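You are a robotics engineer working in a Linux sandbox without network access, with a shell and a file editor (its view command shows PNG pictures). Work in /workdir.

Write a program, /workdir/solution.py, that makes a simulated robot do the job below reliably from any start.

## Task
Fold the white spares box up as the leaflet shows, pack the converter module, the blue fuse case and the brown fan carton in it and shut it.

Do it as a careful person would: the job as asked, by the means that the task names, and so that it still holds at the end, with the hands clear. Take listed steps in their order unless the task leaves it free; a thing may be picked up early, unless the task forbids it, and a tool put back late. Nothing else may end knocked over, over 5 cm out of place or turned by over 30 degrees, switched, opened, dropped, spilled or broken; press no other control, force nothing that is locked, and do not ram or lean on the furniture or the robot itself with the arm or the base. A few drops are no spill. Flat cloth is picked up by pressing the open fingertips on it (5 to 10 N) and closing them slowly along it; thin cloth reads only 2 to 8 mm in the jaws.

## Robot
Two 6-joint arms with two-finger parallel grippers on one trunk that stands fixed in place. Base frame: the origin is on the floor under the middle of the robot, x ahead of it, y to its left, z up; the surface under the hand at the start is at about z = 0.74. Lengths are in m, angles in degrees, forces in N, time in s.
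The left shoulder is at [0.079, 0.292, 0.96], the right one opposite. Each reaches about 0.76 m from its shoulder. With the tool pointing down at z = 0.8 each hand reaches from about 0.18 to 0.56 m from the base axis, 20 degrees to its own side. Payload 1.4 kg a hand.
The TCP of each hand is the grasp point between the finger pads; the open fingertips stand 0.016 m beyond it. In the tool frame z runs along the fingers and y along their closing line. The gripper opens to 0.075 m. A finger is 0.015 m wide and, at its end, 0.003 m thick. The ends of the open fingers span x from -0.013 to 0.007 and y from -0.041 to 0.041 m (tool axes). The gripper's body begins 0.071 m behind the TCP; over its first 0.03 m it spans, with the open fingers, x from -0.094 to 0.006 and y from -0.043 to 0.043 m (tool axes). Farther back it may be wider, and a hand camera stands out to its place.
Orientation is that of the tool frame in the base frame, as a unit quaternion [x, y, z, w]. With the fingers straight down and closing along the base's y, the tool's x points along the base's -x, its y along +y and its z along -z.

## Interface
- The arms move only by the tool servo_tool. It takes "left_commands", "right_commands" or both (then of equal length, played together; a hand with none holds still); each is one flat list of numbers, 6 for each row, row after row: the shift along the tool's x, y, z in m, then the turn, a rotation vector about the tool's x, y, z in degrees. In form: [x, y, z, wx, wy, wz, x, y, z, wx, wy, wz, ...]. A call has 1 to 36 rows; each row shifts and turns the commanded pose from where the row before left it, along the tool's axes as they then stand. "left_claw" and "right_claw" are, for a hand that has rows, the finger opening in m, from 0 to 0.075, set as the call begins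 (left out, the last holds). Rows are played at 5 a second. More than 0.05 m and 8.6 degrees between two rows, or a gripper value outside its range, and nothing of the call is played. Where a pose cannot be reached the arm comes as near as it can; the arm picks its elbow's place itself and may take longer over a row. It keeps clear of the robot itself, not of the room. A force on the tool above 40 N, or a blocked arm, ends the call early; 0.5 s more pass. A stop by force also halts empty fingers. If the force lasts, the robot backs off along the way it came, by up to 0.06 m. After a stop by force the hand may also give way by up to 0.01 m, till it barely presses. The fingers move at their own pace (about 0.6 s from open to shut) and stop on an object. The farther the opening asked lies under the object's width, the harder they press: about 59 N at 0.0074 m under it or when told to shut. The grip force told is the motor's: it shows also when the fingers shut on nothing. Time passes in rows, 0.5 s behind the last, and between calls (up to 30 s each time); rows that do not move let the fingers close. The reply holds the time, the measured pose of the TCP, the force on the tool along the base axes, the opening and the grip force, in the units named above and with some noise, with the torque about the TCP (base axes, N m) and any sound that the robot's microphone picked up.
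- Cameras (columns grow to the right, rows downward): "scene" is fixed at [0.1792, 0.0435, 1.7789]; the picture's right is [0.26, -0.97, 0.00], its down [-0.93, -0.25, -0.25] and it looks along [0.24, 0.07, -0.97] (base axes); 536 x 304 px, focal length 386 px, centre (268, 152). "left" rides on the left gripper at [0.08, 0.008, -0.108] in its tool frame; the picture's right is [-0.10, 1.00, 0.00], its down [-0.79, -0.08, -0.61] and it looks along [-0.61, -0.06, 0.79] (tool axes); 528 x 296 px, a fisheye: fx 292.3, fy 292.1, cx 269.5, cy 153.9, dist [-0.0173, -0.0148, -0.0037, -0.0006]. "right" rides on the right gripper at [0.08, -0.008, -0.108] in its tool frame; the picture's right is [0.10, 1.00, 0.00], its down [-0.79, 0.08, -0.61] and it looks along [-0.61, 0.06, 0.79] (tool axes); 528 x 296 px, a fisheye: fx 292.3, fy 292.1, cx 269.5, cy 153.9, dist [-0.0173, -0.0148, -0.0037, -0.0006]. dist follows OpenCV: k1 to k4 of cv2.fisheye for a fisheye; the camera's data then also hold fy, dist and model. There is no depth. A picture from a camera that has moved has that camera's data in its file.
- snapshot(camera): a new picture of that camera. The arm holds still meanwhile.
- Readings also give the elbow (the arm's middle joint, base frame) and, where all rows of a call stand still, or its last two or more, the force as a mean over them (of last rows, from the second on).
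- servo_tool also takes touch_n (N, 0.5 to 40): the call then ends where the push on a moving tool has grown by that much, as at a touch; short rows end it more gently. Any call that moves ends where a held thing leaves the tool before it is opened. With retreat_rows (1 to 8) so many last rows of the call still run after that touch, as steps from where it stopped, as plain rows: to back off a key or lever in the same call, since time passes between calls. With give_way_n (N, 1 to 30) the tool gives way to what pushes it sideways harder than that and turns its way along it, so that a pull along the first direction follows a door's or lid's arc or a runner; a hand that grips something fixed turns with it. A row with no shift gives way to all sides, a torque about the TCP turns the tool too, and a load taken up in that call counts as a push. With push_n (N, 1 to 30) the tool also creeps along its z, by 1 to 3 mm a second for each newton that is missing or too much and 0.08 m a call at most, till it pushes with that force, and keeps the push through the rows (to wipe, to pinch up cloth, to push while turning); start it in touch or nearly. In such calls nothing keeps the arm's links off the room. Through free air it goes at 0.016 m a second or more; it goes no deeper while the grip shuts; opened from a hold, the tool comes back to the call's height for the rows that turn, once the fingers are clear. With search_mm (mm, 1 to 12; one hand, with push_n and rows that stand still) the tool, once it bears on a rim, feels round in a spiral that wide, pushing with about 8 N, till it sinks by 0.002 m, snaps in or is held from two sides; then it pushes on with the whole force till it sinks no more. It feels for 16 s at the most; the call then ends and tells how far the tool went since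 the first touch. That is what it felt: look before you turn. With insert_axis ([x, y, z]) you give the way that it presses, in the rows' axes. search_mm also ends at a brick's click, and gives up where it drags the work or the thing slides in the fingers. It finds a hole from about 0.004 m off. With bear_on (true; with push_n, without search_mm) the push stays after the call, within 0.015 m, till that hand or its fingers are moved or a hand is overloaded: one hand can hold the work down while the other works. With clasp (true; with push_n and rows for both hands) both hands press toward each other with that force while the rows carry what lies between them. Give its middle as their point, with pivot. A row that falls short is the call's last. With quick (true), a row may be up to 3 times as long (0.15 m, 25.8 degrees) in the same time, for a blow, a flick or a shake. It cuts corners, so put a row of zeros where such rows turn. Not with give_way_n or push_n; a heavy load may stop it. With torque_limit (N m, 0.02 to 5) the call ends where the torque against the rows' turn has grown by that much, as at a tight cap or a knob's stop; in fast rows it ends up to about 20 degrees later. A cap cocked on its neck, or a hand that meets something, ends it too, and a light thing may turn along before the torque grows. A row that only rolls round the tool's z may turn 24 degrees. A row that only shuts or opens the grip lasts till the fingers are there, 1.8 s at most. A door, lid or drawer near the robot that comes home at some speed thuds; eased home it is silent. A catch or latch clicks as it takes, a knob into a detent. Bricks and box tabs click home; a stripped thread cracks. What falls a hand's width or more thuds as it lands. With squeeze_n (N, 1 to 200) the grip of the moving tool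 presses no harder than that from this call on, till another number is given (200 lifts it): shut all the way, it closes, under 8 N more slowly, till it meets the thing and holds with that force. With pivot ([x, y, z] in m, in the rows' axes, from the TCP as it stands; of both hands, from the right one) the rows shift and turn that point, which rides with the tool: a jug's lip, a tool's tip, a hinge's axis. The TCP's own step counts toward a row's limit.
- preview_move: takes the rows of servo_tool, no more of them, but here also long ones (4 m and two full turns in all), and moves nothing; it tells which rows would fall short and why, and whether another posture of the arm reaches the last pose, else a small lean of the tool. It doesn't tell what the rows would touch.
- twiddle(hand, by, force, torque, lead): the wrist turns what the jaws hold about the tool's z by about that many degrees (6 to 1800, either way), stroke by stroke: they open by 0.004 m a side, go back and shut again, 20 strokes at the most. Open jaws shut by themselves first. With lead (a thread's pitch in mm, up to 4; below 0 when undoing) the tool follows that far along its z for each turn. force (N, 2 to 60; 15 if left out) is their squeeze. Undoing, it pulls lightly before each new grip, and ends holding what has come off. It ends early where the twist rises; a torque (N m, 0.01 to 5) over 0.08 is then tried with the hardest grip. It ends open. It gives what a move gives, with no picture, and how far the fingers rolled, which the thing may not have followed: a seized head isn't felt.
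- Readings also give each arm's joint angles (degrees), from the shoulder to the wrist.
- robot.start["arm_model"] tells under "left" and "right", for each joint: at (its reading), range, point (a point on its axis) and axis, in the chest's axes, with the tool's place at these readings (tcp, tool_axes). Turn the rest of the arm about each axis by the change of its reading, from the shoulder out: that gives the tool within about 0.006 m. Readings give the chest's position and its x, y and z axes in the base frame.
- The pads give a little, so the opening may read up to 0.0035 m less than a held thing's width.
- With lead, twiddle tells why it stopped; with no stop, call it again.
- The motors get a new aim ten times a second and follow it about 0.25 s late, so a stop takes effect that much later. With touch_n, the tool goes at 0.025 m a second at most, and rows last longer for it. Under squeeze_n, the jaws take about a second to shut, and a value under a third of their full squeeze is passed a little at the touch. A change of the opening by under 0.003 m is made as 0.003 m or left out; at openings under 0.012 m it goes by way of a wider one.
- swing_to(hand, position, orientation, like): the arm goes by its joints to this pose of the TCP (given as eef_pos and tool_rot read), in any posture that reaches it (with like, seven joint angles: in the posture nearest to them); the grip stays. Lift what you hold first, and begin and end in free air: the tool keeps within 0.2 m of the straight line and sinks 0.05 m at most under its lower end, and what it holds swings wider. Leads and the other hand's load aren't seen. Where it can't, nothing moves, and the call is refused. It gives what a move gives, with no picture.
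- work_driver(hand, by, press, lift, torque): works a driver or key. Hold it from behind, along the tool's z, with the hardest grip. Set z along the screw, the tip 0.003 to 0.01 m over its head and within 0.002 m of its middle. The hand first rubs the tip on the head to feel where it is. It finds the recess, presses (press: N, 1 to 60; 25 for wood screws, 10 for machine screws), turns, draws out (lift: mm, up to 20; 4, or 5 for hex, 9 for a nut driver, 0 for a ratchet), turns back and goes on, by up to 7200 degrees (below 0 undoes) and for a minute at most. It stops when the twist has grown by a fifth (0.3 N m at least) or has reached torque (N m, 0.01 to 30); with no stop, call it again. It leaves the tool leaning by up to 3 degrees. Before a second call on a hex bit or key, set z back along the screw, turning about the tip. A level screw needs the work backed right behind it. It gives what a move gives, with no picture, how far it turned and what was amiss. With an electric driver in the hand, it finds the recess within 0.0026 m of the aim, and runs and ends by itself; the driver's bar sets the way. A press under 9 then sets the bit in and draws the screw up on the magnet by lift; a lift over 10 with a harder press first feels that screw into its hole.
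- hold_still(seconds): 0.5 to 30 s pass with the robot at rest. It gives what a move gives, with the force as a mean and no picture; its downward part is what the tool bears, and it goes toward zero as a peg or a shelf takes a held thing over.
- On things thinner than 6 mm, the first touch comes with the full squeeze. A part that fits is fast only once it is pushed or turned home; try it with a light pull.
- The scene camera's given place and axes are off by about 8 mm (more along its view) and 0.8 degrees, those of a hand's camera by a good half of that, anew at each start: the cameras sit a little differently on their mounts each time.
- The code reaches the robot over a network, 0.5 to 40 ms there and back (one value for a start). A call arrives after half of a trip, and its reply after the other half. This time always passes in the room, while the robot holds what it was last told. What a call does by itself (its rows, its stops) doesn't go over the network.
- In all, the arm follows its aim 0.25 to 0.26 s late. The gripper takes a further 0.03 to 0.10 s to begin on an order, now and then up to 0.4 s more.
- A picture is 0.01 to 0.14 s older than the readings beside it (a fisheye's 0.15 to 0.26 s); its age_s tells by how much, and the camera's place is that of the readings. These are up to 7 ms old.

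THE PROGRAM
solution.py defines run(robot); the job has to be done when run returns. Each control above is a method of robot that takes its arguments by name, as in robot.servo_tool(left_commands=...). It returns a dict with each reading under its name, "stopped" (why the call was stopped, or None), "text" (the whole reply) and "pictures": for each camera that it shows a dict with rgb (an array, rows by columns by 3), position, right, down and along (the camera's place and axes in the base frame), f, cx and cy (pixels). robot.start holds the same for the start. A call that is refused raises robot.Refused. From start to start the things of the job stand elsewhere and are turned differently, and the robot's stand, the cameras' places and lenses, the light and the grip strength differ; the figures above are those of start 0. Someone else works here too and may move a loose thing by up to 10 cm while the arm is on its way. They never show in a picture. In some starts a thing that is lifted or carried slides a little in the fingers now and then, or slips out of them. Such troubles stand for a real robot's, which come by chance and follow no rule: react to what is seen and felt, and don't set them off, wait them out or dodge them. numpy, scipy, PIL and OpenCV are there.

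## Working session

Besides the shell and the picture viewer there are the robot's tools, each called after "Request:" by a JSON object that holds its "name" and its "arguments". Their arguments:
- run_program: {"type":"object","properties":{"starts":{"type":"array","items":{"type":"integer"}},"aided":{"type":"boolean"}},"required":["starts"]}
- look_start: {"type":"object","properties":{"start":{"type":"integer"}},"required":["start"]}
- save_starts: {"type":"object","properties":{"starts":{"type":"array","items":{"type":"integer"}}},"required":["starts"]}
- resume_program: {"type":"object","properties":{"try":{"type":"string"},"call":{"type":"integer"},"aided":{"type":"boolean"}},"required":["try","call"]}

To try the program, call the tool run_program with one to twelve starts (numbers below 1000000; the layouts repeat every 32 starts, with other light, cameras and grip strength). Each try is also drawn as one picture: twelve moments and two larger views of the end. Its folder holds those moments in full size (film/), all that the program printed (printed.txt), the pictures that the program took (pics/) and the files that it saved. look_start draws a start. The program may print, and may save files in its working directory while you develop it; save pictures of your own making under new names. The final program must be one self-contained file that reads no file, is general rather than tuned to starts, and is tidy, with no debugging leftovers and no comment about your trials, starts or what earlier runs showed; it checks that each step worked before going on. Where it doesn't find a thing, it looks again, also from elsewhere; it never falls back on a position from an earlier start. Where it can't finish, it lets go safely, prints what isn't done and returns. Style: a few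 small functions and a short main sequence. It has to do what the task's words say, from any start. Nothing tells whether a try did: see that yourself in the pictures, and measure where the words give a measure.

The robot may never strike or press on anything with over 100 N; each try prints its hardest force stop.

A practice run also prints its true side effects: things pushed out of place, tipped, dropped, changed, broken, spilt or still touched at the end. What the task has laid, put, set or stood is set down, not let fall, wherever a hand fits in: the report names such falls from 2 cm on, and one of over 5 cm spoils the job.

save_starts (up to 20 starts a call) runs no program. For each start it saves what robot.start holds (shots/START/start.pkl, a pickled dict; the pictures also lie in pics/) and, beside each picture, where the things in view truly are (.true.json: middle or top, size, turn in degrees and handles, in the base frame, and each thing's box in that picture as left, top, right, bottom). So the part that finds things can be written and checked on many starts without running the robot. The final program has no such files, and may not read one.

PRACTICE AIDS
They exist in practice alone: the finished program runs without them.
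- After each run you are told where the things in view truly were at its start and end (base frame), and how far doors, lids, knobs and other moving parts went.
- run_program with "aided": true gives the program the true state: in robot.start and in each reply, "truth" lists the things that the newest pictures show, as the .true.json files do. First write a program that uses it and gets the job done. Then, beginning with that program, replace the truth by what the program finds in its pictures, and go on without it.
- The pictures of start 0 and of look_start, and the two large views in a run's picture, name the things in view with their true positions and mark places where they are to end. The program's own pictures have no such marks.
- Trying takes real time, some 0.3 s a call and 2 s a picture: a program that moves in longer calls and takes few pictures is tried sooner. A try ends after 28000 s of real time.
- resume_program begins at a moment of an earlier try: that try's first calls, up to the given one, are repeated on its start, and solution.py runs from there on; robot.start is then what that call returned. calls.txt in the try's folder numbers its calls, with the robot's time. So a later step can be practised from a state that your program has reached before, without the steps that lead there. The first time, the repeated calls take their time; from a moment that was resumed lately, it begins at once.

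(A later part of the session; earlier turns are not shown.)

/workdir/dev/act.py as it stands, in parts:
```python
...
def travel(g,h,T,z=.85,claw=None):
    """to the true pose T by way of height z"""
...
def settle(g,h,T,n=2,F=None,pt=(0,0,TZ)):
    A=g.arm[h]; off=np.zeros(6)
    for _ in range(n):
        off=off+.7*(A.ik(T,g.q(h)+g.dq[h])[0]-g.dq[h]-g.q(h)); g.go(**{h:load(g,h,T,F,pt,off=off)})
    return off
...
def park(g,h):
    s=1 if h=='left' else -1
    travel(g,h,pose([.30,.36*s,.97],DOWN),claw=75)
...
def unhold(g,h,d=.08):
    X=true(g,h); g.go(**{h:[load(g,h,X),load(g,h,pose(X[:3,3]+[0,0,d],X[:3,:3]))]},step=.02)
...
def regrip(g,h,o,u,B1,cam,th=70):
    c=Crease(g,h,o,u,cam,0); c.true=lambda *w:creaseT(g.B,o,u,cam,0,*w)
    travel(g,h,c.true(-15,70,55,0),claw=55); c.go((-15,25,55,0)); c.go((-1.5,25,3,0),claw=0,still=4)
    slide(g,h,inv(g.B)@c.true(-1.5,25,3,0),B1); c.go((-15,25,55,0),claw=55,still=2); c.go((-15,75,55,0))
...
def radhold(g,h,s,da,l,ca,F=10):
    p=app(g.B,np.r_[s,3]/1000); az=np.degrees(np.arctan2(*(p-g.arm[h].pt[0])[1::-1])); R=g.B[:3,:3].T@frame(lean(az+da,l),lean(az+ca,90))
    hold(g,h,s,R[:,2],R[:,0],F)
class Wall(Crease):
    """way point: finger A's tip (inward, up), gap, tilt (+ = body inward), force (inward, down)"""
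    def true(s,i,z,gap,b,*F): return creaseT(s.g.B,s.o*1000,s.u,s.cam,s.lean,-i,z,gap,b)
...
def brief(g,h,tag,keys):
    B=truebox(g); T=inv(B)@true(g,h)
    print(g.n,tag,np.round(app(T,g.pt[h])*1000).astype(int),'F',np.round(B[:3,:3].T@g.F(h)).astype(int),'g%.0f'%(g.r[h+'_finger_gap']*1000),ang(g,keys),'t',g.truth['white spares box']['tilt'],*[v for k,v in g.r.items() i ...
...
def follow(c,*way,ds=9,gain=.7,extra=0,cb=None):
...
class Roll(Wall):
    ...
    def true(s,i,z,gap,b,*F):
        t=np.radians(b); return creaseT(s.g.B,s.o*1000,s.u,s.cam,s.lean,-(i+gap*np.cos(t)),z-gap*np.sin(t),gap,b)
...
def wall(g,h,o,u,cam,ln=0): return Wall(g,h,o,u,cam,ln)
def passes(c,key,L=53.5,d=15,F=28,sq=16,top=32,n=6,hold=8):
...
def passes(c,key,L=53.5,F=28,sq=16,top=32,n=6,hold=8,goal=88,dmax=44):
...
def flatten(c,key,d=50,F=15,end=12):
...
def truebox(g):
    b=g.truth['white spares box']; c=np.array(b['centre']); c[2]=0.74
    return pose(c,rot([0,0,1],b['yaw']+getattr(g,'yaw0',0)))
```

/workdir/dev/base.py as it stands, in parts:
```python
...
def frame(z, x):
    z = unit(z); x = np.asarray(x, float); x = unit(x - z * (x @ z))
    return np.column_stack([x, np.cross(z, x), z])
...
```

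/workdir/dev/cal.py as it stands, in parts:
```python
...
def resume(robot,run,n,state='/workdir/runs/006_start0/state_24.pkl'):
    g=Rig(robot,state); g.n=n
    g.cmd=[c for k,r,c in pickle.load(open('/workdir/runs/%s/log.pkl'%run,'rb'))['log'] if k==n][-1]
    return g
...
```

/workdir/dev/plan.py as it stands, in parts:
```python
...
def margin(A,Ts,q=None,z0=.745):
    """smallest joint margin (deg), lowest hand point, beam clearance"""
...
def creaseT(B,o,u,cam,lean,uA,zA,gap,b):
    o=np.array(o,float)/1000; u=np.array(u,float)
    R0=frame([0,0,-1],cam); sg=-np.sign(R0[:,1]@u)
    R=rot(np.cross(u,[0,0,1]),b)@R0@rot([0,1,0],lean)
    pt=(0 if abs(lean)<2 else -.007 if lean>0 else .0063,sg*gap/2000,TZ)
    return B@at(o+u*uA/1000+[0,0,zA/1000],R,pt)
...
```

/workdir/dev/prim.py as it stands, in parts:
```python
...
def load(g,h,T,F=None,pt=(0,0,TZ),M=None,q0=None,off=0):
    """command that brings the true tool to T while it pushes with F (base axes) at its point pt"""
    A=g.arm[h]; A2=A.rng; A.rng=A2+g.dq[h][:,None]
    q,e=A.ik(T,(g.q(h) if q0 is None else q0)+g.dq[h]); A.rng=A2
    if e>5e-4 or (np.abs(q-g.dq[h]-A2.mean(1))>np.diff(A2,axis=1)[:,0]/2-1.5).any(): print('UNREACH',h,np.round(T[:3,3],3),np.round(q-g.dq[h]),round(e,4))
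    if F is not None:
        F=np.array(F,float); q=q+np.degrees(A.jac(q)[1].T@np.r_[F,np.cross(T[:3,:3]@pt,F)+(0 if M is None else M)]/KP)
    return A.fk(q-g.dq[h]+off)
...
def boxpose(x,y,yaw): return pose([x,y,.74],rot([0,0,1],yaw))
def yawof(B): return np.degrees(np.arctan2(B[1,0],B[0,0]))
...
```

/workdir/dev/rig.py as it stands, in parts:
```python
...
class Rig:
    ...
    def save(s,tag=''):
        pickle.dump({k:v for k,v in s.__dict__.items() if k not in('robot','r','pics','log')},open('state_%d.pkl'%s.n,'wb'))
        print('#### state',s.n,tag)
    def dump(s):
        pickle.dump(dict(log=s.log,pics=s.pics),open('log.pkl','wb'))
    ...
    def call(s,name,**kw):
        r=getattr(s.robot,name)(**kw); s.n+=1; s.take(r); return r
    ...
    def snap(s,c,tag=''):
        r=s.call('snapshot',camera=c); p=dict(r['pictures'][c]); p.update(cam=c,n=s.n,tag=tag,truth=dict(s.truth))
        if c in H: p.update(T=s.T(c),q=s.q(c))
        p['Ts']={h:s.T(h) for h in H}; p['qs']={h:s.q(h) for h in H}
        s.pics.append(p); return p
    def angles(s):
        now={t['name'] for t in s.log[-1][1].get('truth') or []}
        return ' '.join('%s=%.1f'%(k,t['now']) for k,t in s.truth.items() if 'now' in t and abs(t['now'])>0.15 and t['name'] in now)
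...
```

```bash
cd /workdir; cat > solution.py <<'EOF'
import sys; sys.path.insert(0,'/workdir/dev')
from act import *
def run(robot):
    g=resume(robot,'070_start0',639)
    try: main(g)
    finally: g.dump()
def main(g):
    g.snap('scene'); g.B=truebox(g)
    regrip(g,'left',(101.5,20,0),(1,0,0),boxpose(.43,.08,0),(0,1,0)); g.snap('scene'); g.B=truebox(g); print(g.B[:2,3],yawof(g.B))
    c=wall(g,'left',(97.5,225,0),(1,0,0),(0,1,0),0); flatten(c,'wR'); g.save()
    c=wall(g,'left',(-97.5,225,0),(-1,0,0),(0,1,0),0); print(np.round(margin(g.arm['left'],[c.true(15,3,70,0),c.true(10,3,45,36)])[:3],3))
    passes(c,'wL',L=45); g.save(); flatten(c,'wL'); 
    park(g,'left'); g.snap('scene'); g.save()
EOF
```

```text
(no output)
```

Request:
{"name": "resume_program", "arguments": {"try": "070_start0", "call": 639, "aided": true}}

```text
start 0: the program ran to its end; ended at 1700 s after 123 calls; force stops 0; side effects: none; picture: runs/071_start0/film.png
truly, at the start (base frame, m): white spares box middle [0.415, 0.133, 0.741], turned -5.0 degrees; converter module middle [0.571, -0.081, 0.749], turned -130.0 degrees; white spares box inside top [0.415, 0.135, 0.743], turned -5.0 degrees; blue fuse case middle [0.406, -0.308, 0.749], turned -120.0 degrees; brown fan carton middle [0.434, -0.145, 0.749], turned 18.0 degrees; white spares box left side middle [0.287, 0.144, 0.741], turned to 0.0 degrees (shut 90.0, open 0.0); white spares box back wall middle [0.424, 0.241, 0.741], turned to -0.0 degrees (shut 90.0, open 0.0); white spares box left back ear middle [0.297, 0.251, 0.741], turned to 0.0 degrees (shut 90.0, open 0.0); white spares box front wall middle [0.406, 0.025, 0.741], turned to -0.0 degrees (shut 90.0, open 0.0); white spares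 box left front ear middle [0.278, 0.037, 0.741], turned to -0.0 degrees (shut 90.0, open 0.0); white spares box wall top middle [0.403, -0.005, 0.741], turned to -0.0 degrees (shut 90.0, open 0.0); white spares box right side middle [0.543, 0.122, 0.741], turned to 0.0 degrees (shut 90.0, open 0.0); white spares box lid middle [0.433, 0.344, 0.741], turned to 0.0 degrees (shut 90.0, open 0.0); white spares box left lid wing middle [0.317, 0.357, 0.741], turned to 0.0 degrees (shut 90.0, open 0.0); white spares box right back ear middle [0.552, 0.229, 0.741], turned to 0.0 degrees (shut 90.0, open 0.0); white spares box inner wall middle [0.4, -0.034, 0.741], turned to -0.0 degrees (shut 90.0, open 0.0)
truly, at the end (base frame, m): white spares box middle [0.424, 0.07, 0.742], turned 0.0 degrees; converter module middle [0.571, -0.081, 0.749], turned -130.0 degrees; white spares box inside top [0.424, 0.072, 0.743], turned 0.0 degrees; blue fuse case middle [0.406, -0.308, 0.749], turned -120.0 degrees; brown fan carton middle [0.434, -0.145, 0.749], turned 18.0 degrees; white spares box left lid wing middle [0.326, 0.285, 0.762], turned to 86.8 degrees (shut 90.0, open 0.0); white spares box lid flap middle [0.424, 0.36, 0.763], turned to 82.9 degrees (shut 90.0, open 0.0); white spares box lid middle [0.424, 0.281, 0.741], turned to 0.0 degrees (shut 90.0, open 0.0); white spares box left back ear middle [0.351, 0.152, 0.768], turned to 82.3 degrees (shut 90.0, open 0.0); white spares box right lid wing middle [0.518, 0.285, 0.762], turned to 97.8 degrees (shut 90.0, open 0.0); white spares box back wall middle [0.424, 0.178, 0.742], turned to -0.0 degrees (shut 90.0, open 0.0); white spares box right back ear middle [0.497, 0.153, 0.768], turned to 81.4 degrees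 (shut 90.0, open 0.0); white spares box left side middle [0.322, 0.07, 0.768], turned to 89.5 degrees (shut 90.0, open 0.0); white spares box wall top middle [0.424, -0.008, 0.794], turned to 92.3 degrees (shut 90.0, open 0.0); white spares box front wall middle [0.424, -0.012, 0.768], turned to 89.5 degrees (shut 90.0, open 0.0); white spares box inner wall middle [0.424, -0.005, 0.768], turned to 86.9 degrees (shut 90.0, open 0.0)
truly, parts that move: white spares box left side turns from 90 (shut) to 0 (open) degrees: 0 at the start, 0 to 89.6 on the way, 89.5 at the end; white spares box back wall turns from 90 (shut) to 0 (open) degrees: -0 at the start, -1.1 to 0.1 on the way, -0 at the end; white spares box left back ear turns from 90 (shut) to 0 (open) degrees: 0 at the start, 0 to 82.8 on the way, 82.3 at the end; white spares box front wall turns from 90 (shut) to 0 (open) degrees: -0 at the start, -0 to 89.5 on the way, 89.5 at the end; white spares box left front ear turns from 90 (shut) to 0 (open) degrees: -0 at the start, -0 to -0 on the way, -0 at the end; white spares box wall top turns from 90 (shut) to 0 (open) degrees: -0 at the start, -0 to 93 on the way, 92.3 at the end; white spares box right side turns from 90 (shut) to 0 (open) degrees: 0 at the start, 0 to 89.7 on the way, 89.5 at the end; white spares box lid turns from 90 (shut) to 0 (open) degrees: 0 at the start, -0.1 to 0.2 on the way, 0 at the end
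UNREACH left [0.544 0.1   0.78 ] [ 28.  78.  23.  76.  91. -65.] 0.0076
UNREACH left [0.544 0.1   0.83 ] [ 28.  70.  29.  78.  91. -65.] 0.0141
[0.427 0.074] 0.0
668 [(58, 88.4, 0), (55, 102.5, 0), (51, 112.4, 0), (40, 131.2, 0), (33, 140.5, 0), (29, 148.0, 0), (27, 157.9, 0), (26, 163.8, 0)] [ 45 222  -2] F [-1  0 14] g26 wR 164 t 0
675 rest box [426.  73.] 0.0 [ 46 227  65] F [-1  0  0] g75 wR 98 t 0
#### state 675 
[17.03   0.056  0.098]
690 d10 [0.6, 54.4, 41.1, 41] box [426.  73.] 0.0 [-97 223   9] F [ 2 -1 -1] g75 wL 18 t 0
701 d10 [18.0, 51.8, 53.6, 40] box [427.  72.] 0.0 [-97 223   9] F [ 1 -1 -1] g75 wL 27 t 0
712 d10 [27.0, 51.5, 63.6, 38] box [427.  70.] 0.0 [-96 225   7] F [ 1 -1  0] g75 wL 31 t 0
723 d10 [31.4, 46.4, 69.1, 37] box [426.  70.] 0.0 [-96 222   9] F [0 0 0] g75 wL 38 t 0
734 d10 [49.1, 38.7, 125.7, 3] box [424.  70.] 0.0 [-94 222   8] F [ 2  0 -1] g75 wL 74 t 0
#### state 734 
751 [(58, 74.7, 0), (55, 88.8, 0), (51, 99.8, 0), (40, 113.6, 0), (33, 122.3, 0), (29, 130.4, 0), (27, 139.9, 1), (26, 145.3, 0)] [-63 221  -1] F [ 2  0 17] g26 wL 145 t 0
758 rest box [424.  70.] 0.0 [-56 224  67] F [ 0 -1 -2] g75 wL 87 t 0
#### state 762
```

```bash
cd /workdir; cat >> dev/act.py <<'EOF'
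KL='bw lid fl wL wR'
def lidup(g,top=92,hold=30):
    c=Wall(g,'left',(0,81.5,0),(0,1,0),(-1,0,0),0)
    def P(th,gap=3):
        t=th/3; r=np.radians; d=np.array([-204*np.cos(r(th))+20*np.sin(r(t)),1.5+204*np.sin(r(th))+20*np.cos(r(t))])
        return (d[0]+gap/2*np.cos(r(t)),d[1]-gap/2*np.sin(r(t)),gap,t)
    for cam in((-1,0,0),(1,0,0)):
        c.cam=np.array(cam,float); m=margin(g.arm['left'],[c.true(*P(t)) for t in(0,30,60,90)]); print(cam,np.round(m[:3],3))
        if m[0]>3: break
    w=P(0,40); travel(g,'left',c.true(w[0],80,40,0),claw=40); c.go(w); c.off=settle(g,'left',c.true(*w),1); c.go(P(0),claw=0,still=3); brief(g,'left','pinch',KL)
    for th in(30,60,top):
        c.go(*[P(t) for t in np.linspace(th-25,th,4)],still=1); brief(g,'left','up',KL)
    g.call('hold_still',seconds=hold); brief(g,'left','held',KL)
    c.go(*[P(t) for t in np.linspace(top,62,4)]); c.go(P(62,50),claw=50,still=1); w=P(62,50); c.go((w[0]+25,w[1]+65,50,15)); brief(g,'left','free',KL)
EOF
cat > solution.py <<'EOF'
import sys; sys.path.insert(0,'/workdir/dev')
from act import *
def run(robot):
    g=resume(robot,'071_start0',762)
    try: main(g)
    finally: g.dump()
def main(g):
    g.snap('scene'); g.B=truebox(g)
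    c=wall(g,'left',(-97.5,225,0),(-1,0,0),(0,1,0),0); flatten(c,'wL',d=55); g.save()
    radhold(g,'right',(0,0),0,20,90,F=15); g.snap('scene'); g.B=truebox(g)
    lidup(g); unhold(g,'right',.12); park(g,'right'); g.snap('scene'); g.snap('left'); print(g.angles()); g.save()
EOF
```

```text
(no output)
```

Request:
{"name": "resume_program", "arguments": {"try": "071_start0", "call": 762, "aided": true}}

```text
start 0: the program crashed; ended at 1779 s after 40 calls; force stops 0; side effects: sp box is still touched; sp box roll is still touched; picture: runs/072_start0/film.png
truly, at the start (base frame, m): white spares box middle [0.415, 0.133, 0.741], turned -5.0 degrees; converter module middle [0.571, -0.081, 0.749], turned -130.0 degrees; white spares box inside top [0.415, 0.135, 0.743], turned -5.0 degrees; blue fuse case middle [0.406, -0.308, 0.749], turned -120.0 degrees; brown fan carton middle [0.434, -0.145, 0.749], turned 18.0 degrees; white spares box left side middle [0.287, 0.144, 0.741], turned to 0.0 degrees (shut 90.0, open 0.0); white spares box back wall middle [0.424, 0.241, 0.741], turned to -0.0 degrees (shut 90.0, open 0.0); white spares box left back ear middle [0.297, 0.251, 0.741], turned to 0.0 degrees (shut 90.0, open 0.0); white spares box front wall middle [0.406, 0.025, 0.741], turned to -0.0 degrees (shut 90.0, open 0.0); white spares box left front ear middle [0.278, 0.037, 0.741], turned to -0.0 degrees (shut 90.0, open 0.0); white spares box wall top middle [0.403, -0.005, 0.741], turned to -0.0 degrees (shut 90.0, open 0.0); white spares box right side middle [0.543, 0.122, 0.741], turned to 0.0 degrees (shut 90.0, open 0.0); white spares box lid middle [0.433, 0.344, 0.741], turned to 0.0 degrees (shut 90.0, open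 0.0); white spares box left lid wing middle [0.317, 0.357, 0.741], turned to 0.0 degrees (shut 90.0, open 0.0); white spares box right back ear middle [0.552, 0.229, 0.741], turned to 0.0 degrees (shut 90.0, open 0.0); white spares box inner wall middle [0.4, -0.034, 0.741], turned to -0.0 degrees (shut 90.0, open 0.0)
truly, at the end (base frame, m): white spares box middle [0.423, 0.069, 0.742], turned 0.0 degrees; converter module middle [0.571, -0.081, 0.749], turned -130.0 degrees; white spares box inside top [0.423, 0.071, 0.743], turned 0.0 degrees; blue fuse case middle [0.406, -0.308, 0.749], turned -120.0 degrees; brown fan carton middle [0.434, -0.145, 0.749], turned 18.0 degrees; white spares box inner wall middle [0.423, -0.006, 0.768], turned to 87.0 degrees (shut 90.0, open 0.0); white spares box front wall middle [0.423, -0.013, 0.768], turned to 89.4 degrees (shut 90.0, open 0.0); white spares box wall top middle [0.423, -0.01, 0.794], turned to 92.3 degrees (shut 90.0, open 0.0); white spares box left front ear middle [0.35, -0.009, 0.768], turned to 89.6 degrees (shut 90.0, open 0.0); white spares box left side middle [0.321, 0.069, 0.769], turned to 89.5 degrees (shut 90.0, open 0.0); white spares box right side middle [0.525, 0.068, 0.768], turned to 89.5 degrees (shut 90.0, open 0.0); white spares box left back ear middle [0.351, 0.151, 0.769], turned to 82.3 degrees (shut 90.0, open 0.0); white spares box back wall middle [0.424, 0.177, 0.742], turned to -0.5 degrees (shut 90.0, open 0.0); white spares box right back ear middle [0.496, 0.151, 0.769], turned to 81.3 degrees (shut 90.0, open 0.0); white spares box lid middle [0.424, 0.28, 0.742], turned to 0.0 degrees (shut 90.0, open 0.0); white spares box left lid wing middle [0.328, 0.284, 0.762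], turned to 93.8 degrees (shut 90.0, open 0.0)
truly, parts that move: white spares box left side turns from 90 (shut) to 0 (open) degrees: 0 at the start, 0 to 89.5 on the way, 89.5 at the end; white spares box back wall turns from 90 (shut) to 0 (open) degrees: -0 at the start, -1.1 to 0.1 on the way, -0.5 at the end; white spares box left back ear turns from 90 (shut) to 0 (open) degrees: 0 at the start, 0 to 82.6 on the way, 82.3 at the end; white spares box front wall turns from 90 (shut) to 0 (open) degrees: -0 at the start, -0 to 89.5 on the way, 89.4 at the end; white spares box left front ear turns from 90 (shut) to 0 (open) degrees: -0 at the start, -0 to 89.6 on the way, 89.6 at the end; white spares box wall top turns from 90 (shut) to 0 (open) degrees: -0 at the start, -0 to 92.8 on the way, 92.3 at the end; white spares box right side turns from 90 (shut) to 0 (open) degrees: 0 at the start, 0 to 89.7 on the way, 89.5 at the end; white spares box lid turns from 90 (shut) to 0 (open) degrees: 0 at the start, -0.2 to 0.2 on the way, 0 at the end
H left [0.423 0.355 0.835] [-10.  16. 120.  41.  91. 118.] 0.173
UNREACH left [0.423 0.355 0.777] [-10.  25. 125.  28.  91. 118.] 0.173
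UNREACH left [0.423 0.355 0.777] [-10.  25. 125.  28.  91. 118.] 0.173
UNREACH left [0.423 0.355 0.777] [-10.  25. 125.  28.  91. 118.] 0.173
799 pinch [-36 258  17] F [0 0 0] g0 bw -0 lid -0 fl 78 wL 94 wR 98 t 0
UNREACH left [0.423 0.353 0.795] [ -9.  22. 124.  32.  92. 118.] 0.1769
UNREACH left [0.423 0.346 0.824] [ -7.  17. 123.  38.  95. 118.] 0.1853
UNREACH left [0.423 0.336 0.852] [ -4.  13. 121.  44.  98. 118.] 0.1964
UNREACH left [0.423 0.321 0.878] [ -0.  10. 118.  50. 101. 118.] 0.2101
800 up [-42 230 112] F [ 0  0 -1] g0 bw -0 lid -0 fl 78 wL 94 wR 98 t 0
UNREACH left [0.423 0.31  0.893] [  3.   8. 116.  54. 102. 118.] 0.2194
UNREACH left [0.423 0.29  0.916] [  7.   7. 112.  60. 105. 118.] 0.2369
UNREACH left [0.423 0.267 0.935] [ 12.   7. 107.  67. 108. 118.] 0.2563
UNREACH left [0.423 0.24  0.951] [ 18.   9. 102.  73. 110. 118.] 0.2771
801 up [-57 164 190] F [ 1 -1  0] g0 bw -0 lid 0 fl 78 wL 94 wR 98 t 0
UNREACH left [0.423 0.217 0.962] [ 22.  11.  97.  79. 112. 118.] 0.295
UNREACH left [0.423 0.187 0.971] [ 27.  14.  90.  85. 113. 118.] 0.3163
UNREACH left [0.423 0.156 0.976] [ 33.  20.  83.  88. 117. 118.] 0.3343
UNREACH left [0.423 0.125 0.976] [ 40.  30.  72.  88. 124. 118.] 0.3501
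STOP  ['left : row 6 (row 6: the arm would meet the other arm; short by 0.029 m and 5.0 degrees)']
Traceback (most recent call last):
  File "solution.py", line 5, in run
    try: main(g)
         ~~~~^^^
  File "solution.py", line 11, in main
    lidup(g); unhold(g,'right',.12); park(g,'right'); g.snap('scene'); g.snap('left'); print(g.angles()); g.save()
    ~~~~~^^^
  File "/workdir/dev/act.py", line 307, in lidup
    c.go(*[P(t) for t in np.linspace(th-25,th,4)],still=1); brief(g,'left','up',KL)
    ~~~~^^^^^^^^^^^^^^^^^^^^^^^^^^^^^^^^^^^^^^^^^^^^^^^^^^
  File "/workdir/dev/prim.py", line 41, in go
    return s.g.go(**{s.h:[s.T(*w) for w in way]},**kw)
           ~~~~~~^^^^^^^^^^^^^^^^^^^^^^^^^^^^^^^^^^^^^
  File "/workdir/dev/rig.py", line 78, in go
    if short and getattr(s,'strict',True): raise RuntimeError('short')
                                           ^^^^^^^^^^^^^^^^^^^^^^^^^^^
RuntimeError: short
```

```bash
cd /workdir; head -12 runs/072_start0/printed.txt | cut -c1-250; cat > /tmp/t.py <<'EOF'
import sys; sys.path.insert(0,'/workdir/dev')
from act import *
g=pickle.load(open('runs/028_start0/state_175.pkl','rb')); A=g['arm']['left']
print(A.rng.tolist(), A.pt, A.at)
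def P(th,k,gap=3):
    t=th*k; r=np.radians; d=np.array([-204*np.cos(r(th))+20*np.sin(r(t)),1.5+204*np.sin(r(th))+20*np.cos(r(t))])
    return (-d[0],d[1],gap,t)
for bx,by in((.42,.07),(.42,.14),(.47,.1)):
  B=boxpose(bx,by,0)
  for x0 in(0,-50):
   for ln in(0,-20,-35,20):
    for k in(0,.2,.33):
        m=margin(A,[creaseT(B,(x0,81.5,0),(0,1,0),(-1,0,0),ln,*P(t,k)) for t in(0,30,60,90)])
        if m[0]>0: print(bx,by,x0,ln,k,round(m[0]),np.round(m[3][0]),np.round(m[3][-1]))
EOF
python3 /tmp/t.py
```

```text
779 [(63, 86.7, 0), (60, 91.7, 0), (56, 102.1, 0), (40, 121.4, 0), (33, 132.3, 0), (29, 141.0, 0), (27, 145.1, 0), (26, 156.6, 0)] [-56 223  -1] F [ 1  0 17] g25 wL 156 t 0
786 rest box [423.  69.] 0.0 [-48 224  67] F [ 0  0 -1] g75 wL 94 t 0
#### state 786 
hold margin [33.185  0.064  0.134]
(-1, 0, 0) [-170.209    0.       0.   ]
(1, 0, 0) [-179.11    0.      0.  ]
UNREACH left [0.423 0.355 0.835] [-10.  16. 120.  41.  91. 118.] 0.173
UNREACH left [0.423 0.355 0.777] [-10.  25. 125.  28.  91. 118.] 0.173
UNREACH left [0.423 0.355 0.777] [-10.  25. 125.  28.  91. 118.] 0.173
UNREACH left [0.423 0.355 0.777] [-10.  25. 125.  28.  91. 118.] 0.173
799 pinch [-36 258  17] F [0 0 0] g0 bw -0 lid -0 fl 78 wL 94 wR 98 t 0
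UNREACH left [0.423 0.353 0.795] [ -9.  22. 124.  32.  92. 118.] 0.1769
[[-148.0, 173.0], [-88.0, 118.0], [2.0, 175.0], [-88.0, 88.0], [2.0, 178.0], [-118.0, 118.0]] [[0.06   0.2999 0.9191]
 [0.0785 0.2923 0.96  ]
 [0.1707 0.2549 1.2045]
 [0.4042 0.1601 1.1931]
 [0.4411 0.1451 1.1193]
 [0.4046 0.16   1.0838]] [22.11 22.15 84.21 73.42 90.14 21.98]
0.42 0.07 0 -20 0 28 [ -9.  28. 120.  13.  87.  -9.] [23. 18. 83. 60. 98. 22.]
0.42 0.07 0 -20 0.2 16 [ -9.  28. 120.  13.  87.  -9.] [ 31.  28.  71.  72. 115.  26.]
0.42 0.07 0 -20 0.33 6 [ -9.  28. 120.  13.  87.  -9.] [ 36.  36.  62.  82. 125.  30.]
0.42 0.07 0 -35 0 38 [-11.  21. 137. -13.  84.  -9.] [ 26.   4. 103.  40. 105.  22.]
0.42 0.07 0 -35 0.2 38 [-11.  21. 137. -13.  84.  -9.] [ 35.  14.  93.  50. 122.  23.]
0.42 0.07 0 -35 0.33 30 [-11.  21. 137. -13.  84.  -9.] [ 40.  21.  87.  58. 133.  24.]
0.42 0.07 -50 0 0 7 [ -9.  34. 110.  36.  90.  -9.] [23. 25. 74. 81. 90. 23.]
0.42 0.07 -50 -20 0 29 [-11.  20. 133.   8.  86. -10.] [26.  8. 96. 59. 99. 25.]
0.42 0.07 -50 -20 0.2 17 [-11.  20. 133.   8.  86. -10.] [ 36.  18.  84.  71. 116.  31.]
0.42 0.07 -50 -20 0.33 8 [-11.  20. 133.   8.  86. -10.] [ 40.  27.  76.  80. 125.  36.]
0.42 0.07 -50 -35 0 26 [-13.  14. 149. -17.  83. -11.] [ 31.  -5. 112.  41. 107.  26.]
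0.42 0.07 -50 -35 0.2 26 [-13.  14. 149. -17.  83. -11.] [ 40.   6. 102.  52. 124.  28.]
0.42 0.07 -50 -35 0.33 26 [-13.  14. 149. -17.  83. -11.] [ 45.  14.  95.  61. 134.  31.]
0.42 0.14 0 0 0 3 [-17.  45.  90.  45.  90. -17.] [11. 33. 62. 85. 90. 11.]
0.42 0.14 0 -20 0 30 [-20.  31. 115.  16.  83. -19.] [13. 12. 90. 58. 94. 12.]
0.42 0.14 0 -20 0.2 24 [-20.  31. 115.  16.  83. -19.] [ 22.  19.  84.  64. 113.  16.]
0.42 0.14 0 -20 0.33 18 [-20.  31. 115.  16.  83. -19.] [ 28.  24.  79.  70. 125.  20.]
0.42 0.14 0 -35 0 43 [-23.  24. 132.  -9.  77. -19.] [ 15.  -1. 110.  38.  98.  12.]
0.42 0.14 0 -35 0.2 43 [-23.  24. 132.  -9.  77. -19.] [ 25.   5. 104.  43. 118.  12.]
0.42 0.14 0 -35 0.33 41 [-23.  24. 132.  -9.  77. -19.] [ 31.  10. 101.  47. 130.  13.]
0.42 0.14 -50 0 0 9 [-20.  37. 105.  38.  90. -20.] [12. 20. 81. 79. 90. 12.]
0.42 0.14 -50 0 0.2 2 [-20.  37. 105.  38.  90. -20.] [ 21.  26.  74.  86. 107.  22.]
0.42 0.14 -50 -20 0 31 [-23.  23. 127.  11.  82. -22.] [ 15.   2. 102.  57.  95.  14.]
0.42 0.14 -50 -20 0.2 24 [-23.  23. 127.  11.  82. -22.] [ 26.   9.  96.  64. 114.  20.]
0.42 0.14 -50 -20 0.33 18 [-23.  23. 127.  11.  82. -22.] [ 31.  15.  92.  70. 125.  25.]
0.42 0.14 -50 -35 0 32 [-27.  17. 143. -12.  75. -23.] [ 17. -12. 119.  39. 100.  14.]
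0.42 0.14 -50 -35 0.2 32 [-27.  17. 143. -12.  75. -23.] [ 29.  -4. 113.  45. 120.  16.]
0.42 0.14 -50 -35 0.33 32 [-27.  17. 143. -12.  75. -23.] [ 35.   2. 110.  50. 132.  19.]
0.47 0.1 0 -20 0 25 [-12.  37. 104.  20.  86. -12.] [16. 26. 71. 63. 96. 16.]
0.47 0.1 0 -20 0.2 15 [-12.  37. 104.  20.  86. -12.] [ 25.  35.  60.  73. 114.  19.]
0.47 0.1 0 -20 0.33 6 [-12.  37. 104.  20.  86. -12.] [ 29.  42.  51.  82. 125.  22.]
0.47 0.1 0 -35 0 48 [-14.  29. 123.  -7.  82. -12.] [ 19.  12.  95.  40. 101.  15.]
0.47 0.1 0 -35 0.2 41 [-14.  29. 123.  -7.  82. -12.] [ 27.  19.  87.  47. 119.  14.]
0.47 0.1 0 -35 0.33 36 [-14.  29. 123.  -7.  82. -12.] [ 32.  25.  82.  52. 130.  14.]
0.47 0.1 -50 0 0 1 [-12.  43.  93.  44.  90. -12.] [16. 35. 58. 87. 90. 16.]
0.47 0.1 -50 -20 0 29 [-14.  29. 118.  14.  85. -13.] [19. 15. 87. 59. 96. 18.]
0.47 0.1 -50 -20 0.2 19 [-14.  29. 118.  14.  85. -13.] [ 28.  23.  77.  69. 115.  22.]
0.47 0.1 -50 -20 0.33 11 [-14.  29. 118.  14.  85. -13.] [ 33.  30.  70.  77. 125.  26.]
0.47 0.1 -50 -35 0 40 [-16.  22. 135. -12.  81. -14.] [ 21.   2. 106.  39. 102.  18.]
0.47 0.1 -50 -35 0.2 40 [-16.  22. 135. -12.  81. -14.] [ 31.  10.  99.  47. 121.  18.]
0.47 0.1 -50 -35 0.33 35 [-16.  22. 135. -12.  81. -14.] [ 36.  16.  93.  53. 132.  20.]
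```

```bash
cd /workdir; sed -i "s/c=Wall(g,'left',(0,81.5,0),(0,1,0),(-1,0,0),0)/c=Wall(g,'left',(0,81.5,0),(0,1,0),(-1,0,0),-25)/" dev/act.py
cat > solution.py <<'EOF'
import sys; sys.path.insert(0,'/workdir/dev')
from act import *
def run(robot):
    g=resume(robot,'072_start0',786)
    try: main(g)
    finally: g.dump()
def main(g):
    g.snap('scene'); g.B=truebox(g)
    radhold(g,'right',(0,0),0,20,90,F=15); g.snap('scene'); g.B=truebox(g)
    lidup(g); unhold(g,'right',.12); park(g,'right'); g.snap('scene'); g.snap('left'); print(g.angles()); g.save()
EOF
```

```text
(no output)
```

Request:
{"name": "resume_program", "arguments": {"try": "072_start0", "call": 786, "aided": true}}

```text
start 0: the program ran to its end; ended at 1818 s after 26 calls; force stops 0; side effects: none; picture: runs/073_start0/film.png
truly, at the start (base frame, m): white spares box middle [0.415, 0.133, 0.741], turned -5.0 degrees; converter module middle [0.571, -0.081, 0.749], turned -130.0 degrees; white spares box inside top [0.415, 0.135, 0.743], turned -5.0 degrees; blue fuse case middle [0.406, -0.308, 0.749], turned -120.0 degrees; brown fan carton middle [0.434, -0.145, 0.749], turned 18.0 degrees; white spares box left side middle [0.287, 0.144, 0.741], turned to 0.0 degrees (shut 90.0, open 0.0); white spares box back wall middle [0.424, 0.241, 0.741], turned to -0.0 degrees (shut 90.0, open 0.0); white spares box left back ear middle [0.297, 0.251, 0.741], turned to 0.0 degrees (shut 90.0, open 0.0); white spares box front wall middle [0.406, 0.025, 0.741], turned to -0.0 degrees (shut 90.0, open 0.0); white spares box left front ear middle [0.278, 0.037, 0.741], turned to -0.0 degrees (shut 90.0, open 0.0); white spares box wall top middle [0.403, -0.005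, 0.741], turned to -0.0 degrees (shut 90.0, open 0.0); white spares box right side middle [0.543, 0.122, 0.741], turned to 0.0 degrees (shut 90.0, open 0.0); white spares box lid middle [0.433, 0.344, 0.741], turned to 0.0 degrees (shut 90.0, open 0.0); white spares box left lid wing middle [0.317, 0.357, 0.741], turned to 0.0 degrees (shut 90.0, open 0.0); white spares box right back ear middle [0.552, 0.229, 0.741], turned to 0.0 degrees (shut 90.0, open 0.0); white spares box inner wall middle [0.4, -0.034, 0.741], turned to -0.0 degrees (shut 90.0, open 0.0)
truly, at the end (base frame, m): white spares box middle [0.426, 0.067, 0.741], turned -1.0 degrees; converter module middle [0.571, -0.081, 0.749], turned -130.0 degrees; white spares box inside top [0.426, 0.069, 0.743], turned -1.0 degrees; blue fuse case middle [0.406, -0.308, 0.749], turned -120.0 degrees; brown fan carton middle [0.434, -0.145, 0.749], turned 18.0 degrees; white spares box lid flap middle [0.431, 0.294, 0.905], turned to 44.1 degrees (shut 90.0, open 0.0); white spares box lid middle [0.43, 0.245, 0.826], turned to 18.5 degrees (shut 90.0, open 0.0); white spares box left lid wing middle [0.334, 0.234, 0.842], turned to 93.7 degrees (shut 90.0, open 0.0); white spares box right lid wing middle [0.524, 0.23, 0.842], turned to 97.7 degrees (shut 90.0, open 0.0); white spares box back wall middle [0.428, 0.172, 0.755], turned to 30.2 degrees (shut 90.0, open 0.0); white spares box left back ear middle [0.355, 0.15, 0.768], turned to 84.0 degrees (shut 90.0, open 0.0); white spares box right back ear middle [0.501, 0.146, 0.768], turned to 84.0 degrees (shut 90.0, open 0.0); white spares box left side middle [0.324, 0.069, 0.768], turned to 89.3 degrees (shut 90.0, open 0.0); white spares box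 right side middle [0.528, 0.064, 0.768], turned to 89.3 degrees (shut 90.0, open 0.0); white spares box wall top middle [0.424, -0.012, 0.794], turned to 90.9 degrees (shut 90.0, open 0.0); white spares box inner wall middle [0.424, -0.008, 0.768], turned to 88.3 degrees (shut 90.0, open 0.0)
truly, parts that move: white spares box left side turns from 90 (shut) to 0 (open) degrees: 0 at the start, 0 to 89.5 on the way, 89.3 at the end; white spares box back wall turns from 90 (shut) to 0 (open) degrees: -0 at the start, -0.4 to 67.4 on the way, 30.2 at the end; white spares box left back ear turns from 90 (shut) to 0 (open) degrees: 0 at the start, 0 to 88 on the way, 84 at the end; white spares box front wall turns from 90 (shut) to 0 (open) degrees: -0 at the start, -0 to 89.5 on the way, 89.5 at the end; white spares box left front ear turns from 90 (shut) to 0 (open) degrees: -0 at the start, -0 to -0 on the way, -0 at the end; white spares box wall top turns from 90 (shut) to 0 (open) degrees: -0 at the start, -0 to 92.3 on the way, 90.9 at the end; white spares box right side turns from 90 (shut) to 0 (open) degrees: 0 at the start, 0 to 89.5 on the way, 89.3 at the end; white spares box lid turns from 90 (shut) to 0 (open) degrees: 0 at the start, -0.2 to 45.8 on the way, 18.5 at the end
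hold margin [33.185  0.064  0.134]
(-1, 0, 0) [13.288  0.077  0.11 ]
800 pinch [ -1 290  18] F [-1  1  0] g2 bw 0 lid 0 fl 90 wL 94 wR 98 t 0
801 up [ -2 258 118] F [-6  2 -1] g2 bw 19 lid 13 fl 68 wL 94 wR 98 t 0
802 up [  0 173 190] F [-3  2 -3] g2 bw 24 lid 46 fl 37 wL 94 wR 98 t 1
803 up [  1  63 220] F [-3  3 -3] g2 bw 66 lid 33 fl 19 wL 94 wR 98 t 1
804 held [  0  65 220] F [-2  2 -3] g2 bw 67 lid 32 fl 19 wL 94 wR 98 t 1
807 free [  6 125 258] F [-2  1 -3] g50 bw 30 lid 18 fl 44 wL 94 wR 98 t 0
sL=89.3 bw=30.2 ebL=84.0 wt=90.9 sR=89.3 lid=18.5 wL=93.7 ebR=84.0 iw=88.3 fl=44.1 wR=97.7
#### state 812
```

```bash
cd /workdir; cat >> dev/act.py <<'EOF'
class Tip(Wall):
    """way point: y, z of the finger that is at side s (+1: +y finger), gap, tilt (+ = body toward -y), force y, down"""
    def __init__(s,g,h,x,side,ln): Wall.__init__(s,g,h,(x,0,0),(0,1,0),(-1,0,0),ln); s.side=side
    def true(s,y,z,gap,b,*F):
        t=np.radians(b)
        if s.side>0: y,z=y-gap*np.cos(t),z-gap*np.sin(t)
        return creaseT(s.g.B,s.o*1000,s.u,s.cam,s.lean,y,z,gap,b)
    def T(s,y,z,gap,b,Fy=0,Fd=0):
        g=s.g; sg=s.side*np.sign(frame([0,0,-1],s.cam)[:,1]@s.u); pt=(0,sg*gap/2000,TZ); g.pt={**getattr(g,'pt',{}),s.h:pt}
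        return load(g,s.h,s.true(y,z,gap,b),g.B[:3,:3]@[0,Fy,-Fd],pt,off=getattr(s,'off',0))
def show(c,tag):
    g=c.g; c.T(*c.w); B=truebox(g); brief(g,c.h,tag+' box %s %.0f'%(np.round(B[:2,3]*1000),yawof(B)),KL)
EOF
cat > solution.py <<'EOF'
import sys; sys.path.insert(0,'/workdir/dev')
from act import *
def run(robot):
    g=resume(robot,'073_start0',812)
    try: main(g)
    finally: g.dump()
def main(g):
    g.snap('scene'); g.B=truebox(g)
    R=Tip(g,'right',0,1,-20); L=Tip(g,'left',0,-1,-25)
    way=[(235,115,75,-45),(150,110,75,-45),(100,110,75,-45),(62,100,75,-45),(45,88,75,-45),(36,80,75,-45)]
    print(margin(g.arm['left'],[L.true(*w) for w in [(290,200,75,-40)]+way])[:3],margin(g.arm['right'],[R.true(-86,35,3,45),R.true(-106,92,3,12),R.true(-68,63,3,12)])[:3])
    travel(g,'right',R.true(-110,80,3,45),claw=0); R.go((-95,35,3,45)); R.off=settle(g,'right',R.true(-88,35,3,45),1); R.w=(-85,35,3,45); R.go(R.w); show(R,'stop')
    L.go((150,290,75,0),(290,260,75,-30),(290,170,75,-45),claw=75); L.w=way[0]; L.go(way[0])
    follow(L,*way[1:],ds=20,cb=lambda w:show(L,'push'))
    g.call('hold_still',seconds=10); show(L,'held'); show(R,'stop'); g.snap('scene'); g.snap('right'); g.save()
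EOF
```

```text
(no output)
```

Request:
{"name": "resume_program", "arguments": {"try": "073_start0", "call": 812, "aided": true}}

```text
start 0: the program ran to its end; ended at 1848 s after 23 calls; force stops 0; side effects: sp box front is still touched; sp box lid is still touched; picture: runs/074_start0/film.png
truly, at the start (base frame, m): white spares box middle [0.415, 0.133, 0.741], turned -5.0 degrees; converter module middle [0.571, -0.081, 0.749], turned -130.0 degrees; white spares box inside top [0.415, 0.135, 0.743], turned -5.0 degrees; blue fuse case middle [0.406, -0.308, 0.749], turned -120.0 degrees; brown fan carton middle [0.434, -0.145, 0.749], turned 18.0 degrees; white spares box left side middle [0.287, 0.144, 0.741], turned to 0.0 degrees (shut 90.0, open 0.0); white spares box back wall middle [0.424, 0.241, 0.741], turned to -0.0 degrees (shut 90.0, open 0.0); white spares box left back ear middle [0.297, 0.251, 0.741], turned to 0.0 degrees (shut 90.0, open 0.0); white spares box front wall middle [0.406, 0.025, 0.741], turned to -0.0 degrees (shut 90.0, open 0.0); white spares box left front ear middle [0.278, 0.037, 0.741], turned to -0.0 degrees (shut 90.0, open 0.0); white spares box wall top middle [0.403, -0.005, 0.741], turned to -0.0 degrees (shut 90.0, open 0.0); white spares box right side middle [0.543, 0.122, 0.741], turned to 0.0 degrees (shut 90.0, open 0.0); white spares box lid middle [0.433, 0.344, 0.741], turned to 0.0 degrees (shut 90.0, open 0.0); white spares box left lid wing middle [0.317, 0.357, 0.741], turned to 0.0 degrees (shut 90.0, open 0.0); white spares box right back ear middle [0.552, 0.229, 0.741], turned to 0.0 degrees (shut 90.0, open 0.0); white spares box inner wall middle [0.4, -0.034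, 0.741], turned to -0.0 degrees (shut 90.0, open 0.0)
truly, at the end (base frame, m): white spares box middle [0.427, 0.072, 0.741], turned -2.0 degrees; converter module middle [0.571, -0.081, 0.749], turned -130.0 degrees; white spares box inside top [0.427, 0.073, 0.743], turned -2.0 degrees; blue fuse case middle [0.406, -0.308, 0.749], turned -120.0 degrees; brown fan carton middle [0.434, -0.145, 0.749], turned 18.0 degrees; white spares box wall top middle [0.424, -0.007, 0.794], turned to 90.9 degrees (shut 90.0, open 0.0); white spares box front wall middle [0.424, -0.01, 0.768], turned to 89.5 degrees (shut 90.0, open 0.0); white spares box inner wall middle [0.425, -0.003, 0.768], turned to 88.4 degrees (shut 90.0, open 0.0); white spares box back wall middle [0.43, 0.153, 0.768], turned to 90.5 degrees (shut 90.0, open 0.0); white spares box lid middle [0.427, 0.087, 0.834], turned to 58.2 degrees (shut 90.0, open 0.0); white spares box left front ear middle [0.352, -0.004, 0.768], turned to 89.6 degrees (shut 90.0, open 0.0); white spares box left back ear middle [0.357, 0.152, 0.768], turned to 90.0 degrees (shut 90.0, open 0.0); white spares box lid flap middle [0.425, 0.001, 0.869], turned to 44.2 degrees (shut 90.0, open 0.0); white spares box right back ear middle [0.502, 0.147, 0.768], turned to 90.0 degrees (shut 90.0, open 0.0); white spares box left lid wing middle [0.331, 0.077, 0.819], turned to 93.7 degrees (shut 90.0, open 0.0); white spares box right lid wing middle [0.521, 0.071, 0.819], turned to 97.7 degrees (shut 90.0, open 0.0)
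truly, parts that move: white spares box left side turns from 90 (shut) to 0 (open) degrees: 0 at the start, 0 to 89.5 on the way, 89.3 at the end; white spares box back wall turns from 90 (shut) to 0 (open) degrees: -0 at the start, -0.4 to 90.5 on the way, 90.5 at the end; white spares box left back ear turns from 90 (shut) to 0 (open) degrees: 0 at the start, 0 to 90 on the way, 90 at the end; white spares box front wall turns from 90 (shut) to 0 (open) degrees: -0 at the start, -0 to 89.5 on the way, 89.5 at the end; white spares box left front ear turns from 90 (shut) to 0 (open) degrees: -0 at the start, -0 to 89.6 on the way, 89.6 at the end; white spares box wall top turns from 90 (shut) to 0 (open) degrees: -0 at the start, -0 to 92.3 on the way, 90.9 at the end; white spares box right side turns from 90 (shut) to 0 (open) degrees: 0 at the start, 0 to 89.5 on the way, 89.3 at the end; white spares box lid turns from 90 (shut) to 0 (open) degrees: 0 at the start, -0.2 to 58.2 on the way, 58.2 at the end
(np.float64(29.203464694177704), np.float64(0.07353754639572208), np.float64(0.11601241826449585)) (np.float64(54.57313597186133), np.float64(0.05601590697317449), np.float64(0.11883060857927066))
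818 stop box [426.  72.] -1 [  5 -88  35] F [ 0 -1  0] g0 bw 30 lid 18 fl 44 wL 94 wR 98 t 0
825 push box [426.  72.] -1 [  7 147 113] F [2 1 0] g75 bw 47 lid 27 fl 44 wL 94 wR 98 t 0
828 push box [426.  72.] -2 [  5  97 112] F [ 0  1 -1] g75 bw 67 lid 34 fl 44 wL 94 wR 98 t 0
830 push box [427.  72.] -2 [  5  59 106] F [-1  1  2] g75 bw 86 lid 35 fl 44 wL 94 wR 98 t 0
831 push box [427.  72.] -2 [ 6 41 95] F [0 2 2] g75 bw 90 lid 46 fl 44 wL 94 wR 98 t 0
832 push box [427.  72.] -2 [ 6 33 86] F [1 4 2] g75 bw 90 lid 58 fl 44 wL 94 wR 98 t 0
833 held box [427.  72.] -2 [ 5 33 86] F [1 2 2] g75 bw 90 lid 58 fl 44 wL 94 wR 98 t 0
833 stop box [427.  72.] -2 [  6 -88  35] F [-1 -1  0] g0 bw 90 lid 58 fl 44 wL 94 wR 98 t 0
#### state 835
```

```bash
cd /workdir; cat > solution.py <<'EOF'
import sys; sys.path.insert(0,'/workdir/dev')
from act import *
def run(robot):
    g=resume(robot,'074_start0',835)
    try: main(g)
    finally: g.dump()
def main(g):
    g.snap('scene'); g.B=truebox(g)
    R=Tip(g,'right',0,1,-20); L=Tip(g,'left',0,-1,-25)
    L.w=(34,80,75,-45); follow(L,(34,77,75,-45),extra=2); show(L,'down')
    R.go((-130,45,3,40),(-135,88,3,14)); R.w=(-135,88,3,14)
    follow(R,(-110,90,3,14),(-95,82,3,14),(-80,71,3,14),(-68,63,3,14),extra=1,cb=lambda w:show(R,'flap')); g.snap('scene'); g.save()
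    follow(L,(34,72,75,-45),(34,67,75,-45),(34,62,75,-45),extra=1,cb=lambda w:show(L,'lid'))
    R.go((-90,66,3,14),(-130,100,3,14)); R.w=(-130,100,3,14); show(R,'away')
    follow(L,(34,56,75,-45),extra=2,cb=lambda w:show(L,'lid')); g.call('hold_still',seconds=30); show(L,'held')
    L.go((50,80,75,-45),(80,150,75,-45)); L.w=(80,150,75,-45); show(L,'free'); g.call('hold_still',seconds=30); g.snap('scene'); g.snap('right'); print(g.angles()); g.save()
EOF
```

```text
(no output)
```

Request:
{"name": "resume_program", "arguments": {"try": "074_start0", "call": 835, "aided": true}}

```text
start 0: the program ran to its end; ended at 1932 s after 34 calls; force stops 0; side effects: sp box lid is still touched; picture: runs/075_start0/film.png
truly, at the start (base frame, m): white spares box middle [0.415, 0.133, 0.741], turned -5.0 degrees; converter module middle [0.571, -0.081, 0.749], turned -130.0 degrees; white spares box inside top [0.415, 0.135, 0.743], turned -5.0 degrees; blue fuse case middle [0.406, -0.308, 0.749], turned -120.0 degrees; brown fan carton middle [0.434, -0.145, 0.749], turned 18.0 degrees; white spares box left side middle [0.287, 0.144, 0.741], turned to 0.0 degrees (shut 90.0, open 0.0); white spares box back wall middle [0.424, 0.241, 0.741], turned to -0.0 degrees (shut 90.0, open 0.0); white spares box left back ear middle [0.297, 0.251, 0.741], turned to 0.0 degrees (shut 90.0, open 0.0); white spares box front wall middle [0.406, 0.025, 0.741], turned to -0.0 degrees (shut 90.0, open 0.0); white spares box left front ear middle [0.278, 0.037, 0.741], turned to -0.0 degrees (shut 90.0, open 0.0); white spares box wall top middle [0.403, -0.005, 0.741], turned to -0.0 degrees (shut 90.0, open 0.0); white spares box right side middle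 [0.543, 0.122, 0.741], turned to 0.0 degrees (shut 90.0, open 0.0); white spares box lid middle [0.433, 0.344, 0.741], turned to 0.0 degrees (shut 90.0, open 0.0); white spares box left lid wing middle [0.317, 0.357, 0.741], turned to 0.0 degrees (shut 90.0, open 0.0); white spares box right back ear middle [0.552, 0.229, 0.741], turned to 0.0 degrees (shut 90.0, open 0.0); white spares box inner wall middle [0.4, -0.034, 0.741], turned to -0.0 degrees (shut 90.0, open 0.0)
truly, at the end (base frame, m): white spares box middle [0.399, 0.117, 0.741], turned -2.0 degrees; converter module middle [0.571, -0.081, 0.749], turned -130.0 degrees; white spares box inside top [0.399, 0.118, 0.743], turned -2.0 degrees; blue fuse case middle [0.406, -0.308, 0.749], turned -120.0 degrees; brown fan carton middle [0.434, -0.145, 0.749], turned 18.0 degrees; white spares box back wall middle [0.401, 0.202, 0.768], turned to 81.8 degrees (shut 90.0, open 0.0); white spares box lid middle [0.4, 0.147, 0.843], turned to 58.5 degrees (shut 90.0, open 0.0); white spares box left back ear middle [0.329, 0.198, 0.768], turned to 89.0 degrees (shut 90.0, open 0.0); white spares box right back ear middle [0.474, 0.193, 0.768], turned to 89.0 degrees (shut 90.0, open 0.0); white spares box wall top middle [0.396, 0.038, 0.794], turned to 90.7 degrees (shut 90.0, open 0.0); white spares box lid flap middle [0.397, 0.066, 0.891], turned to 41.2 degrees (shut 90.0, open 0.0); white spares box left lid wing middle [0.303, 0.134, 0.829], turned to 93.6 degrees (shut 90.0, open 0.0); white spares box right lid wing middle [0.493, 0.128, 0.829], turned to 97.6 degrees (shut 90.0, open 0.0); white spares box front wall middle [0.396, 0.035, 0.768], turned to 89.5 degrees (shut 90.0, open 0.0); white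 spares box inner wall middle [0.396, 0.042, 0.768], turned to 88.5 degrees (shut 90.0, open 0.0); white spares box left side middle [0.297, 0.12, 0.768], turned to 89.3 degrees (shut 90.0, open 0.0)
truly, parts that move: white spares box left side turns from 90 (shut) to 0 (open) degrees: 0 at the start, 0 to 89.3 on the way, 89.3 at the end; white spares box back wall turns from 90 (shut) to 0 (open) degrees: -0 at the start, -0 to 90.5 on the way, 81.8 at the end; white spares box left back ear turns from 90 (shut) to 0 (open) degrees: 0 at the start, 0 to 90 on the way, 89 at the end; white spares box front wall turns from 90 (shut) to 0 (open) degrees: -0 at the start, -0 to 89.5 on the way, 89.5 at the end; white spares box left front ear turns from 90 (shut) to 0 (open) degrees: -0 at the start, -0 to 89.6 on the way, 89.6 at the end; white spares box wall top turns from 90 (shut) to 0 (open) degrees: -0 at the start, -0 to 90.9 on the way, 90.7 at the end; white spares box right side turns from 90 (shut) to 0 (open) degrees: 0 at the start, 0 to 89.3 on the way, 89.3 at the end; white spares box lid turns from 90 (shut) to 0 (open) degrees: 0 at the start, 0 to 89.5 on the way, 58.5 at the end
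839 down box [427.  72.] -2 [ 5 34 81] F [-2  1  3] g75 bw 90 lid 61 fl 44 wL 94 wR 98 t 0
844 flap box [427.  72.] -2 [   6 -110   92] F [-1 -2  0] g0 bw 90 lid 61 fl 44 wL 94 wR 98 t 0
847 flap box [427.  72.] -2 [  5 -97  84] F [-1 -1 -1] g0 bw 90 lid 61 fl 47 wL 94 wR 98 t 0
850 flap box [427.  72.] -2 [  5 -85  69] F [-1 -2 -1] g0 bw 90 lid 60 fl 74 wL 94 wR 98 t 0
853 flap box [427.  72.] -2 [  4 -68  65] F [-1 -3 -1] g0 bw 90 lid 60 fl 98 wL 94 wR 98 t 0
#### state 854 
856 lid box [427.  71.] -2 [ 5 35 80] F [-1  3  7] g75 bw 90 lid 60 fl 98 wL 94 wR 98 t 0
858 lid box [428.  71.] -2 [ 5 34 79] F [-4  3 10] g75 bw 90 lid 60 fl 98 wL 94 wR 98 t 0
860 lid box [431.  69.] -2 [ 5 35 75] F [-2  3 14] g75 bw 90 lid 64 fl 100 wL 94 wR 98 t 0
861 away box [431.  69.] -2 [   9 -109  110] F [ 2  2 -1] g0 bw 89 lid 74 fl 90 wL 94 wR 98 t 0
864 lid box [431.  69.] -2 [ 5 35 65] F [-4  2 15] g75 bw 90 lid 72 fl 91 wL 94 wR 98 t 0
865 held box [431.  70.] -2 [ 5 38 53] F [ 0  0 12] g75 bw 88 lid 90 fl 24 wL 94 wR 98 t 0
866 free box [399. 117.] -2 [ 5 56 85] F [-1  0  0] g75 bw 82 lid 59 fl 41 wL 94 wR 98 t 0
sL=89.3 bw=81.8 ebL=89.0 fw=89.5 wt=90.7 lid=58.5 wL=93.6 ebR=89.0 iw=88.5 fl=41.2 wR=97.6
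#### state 869
```

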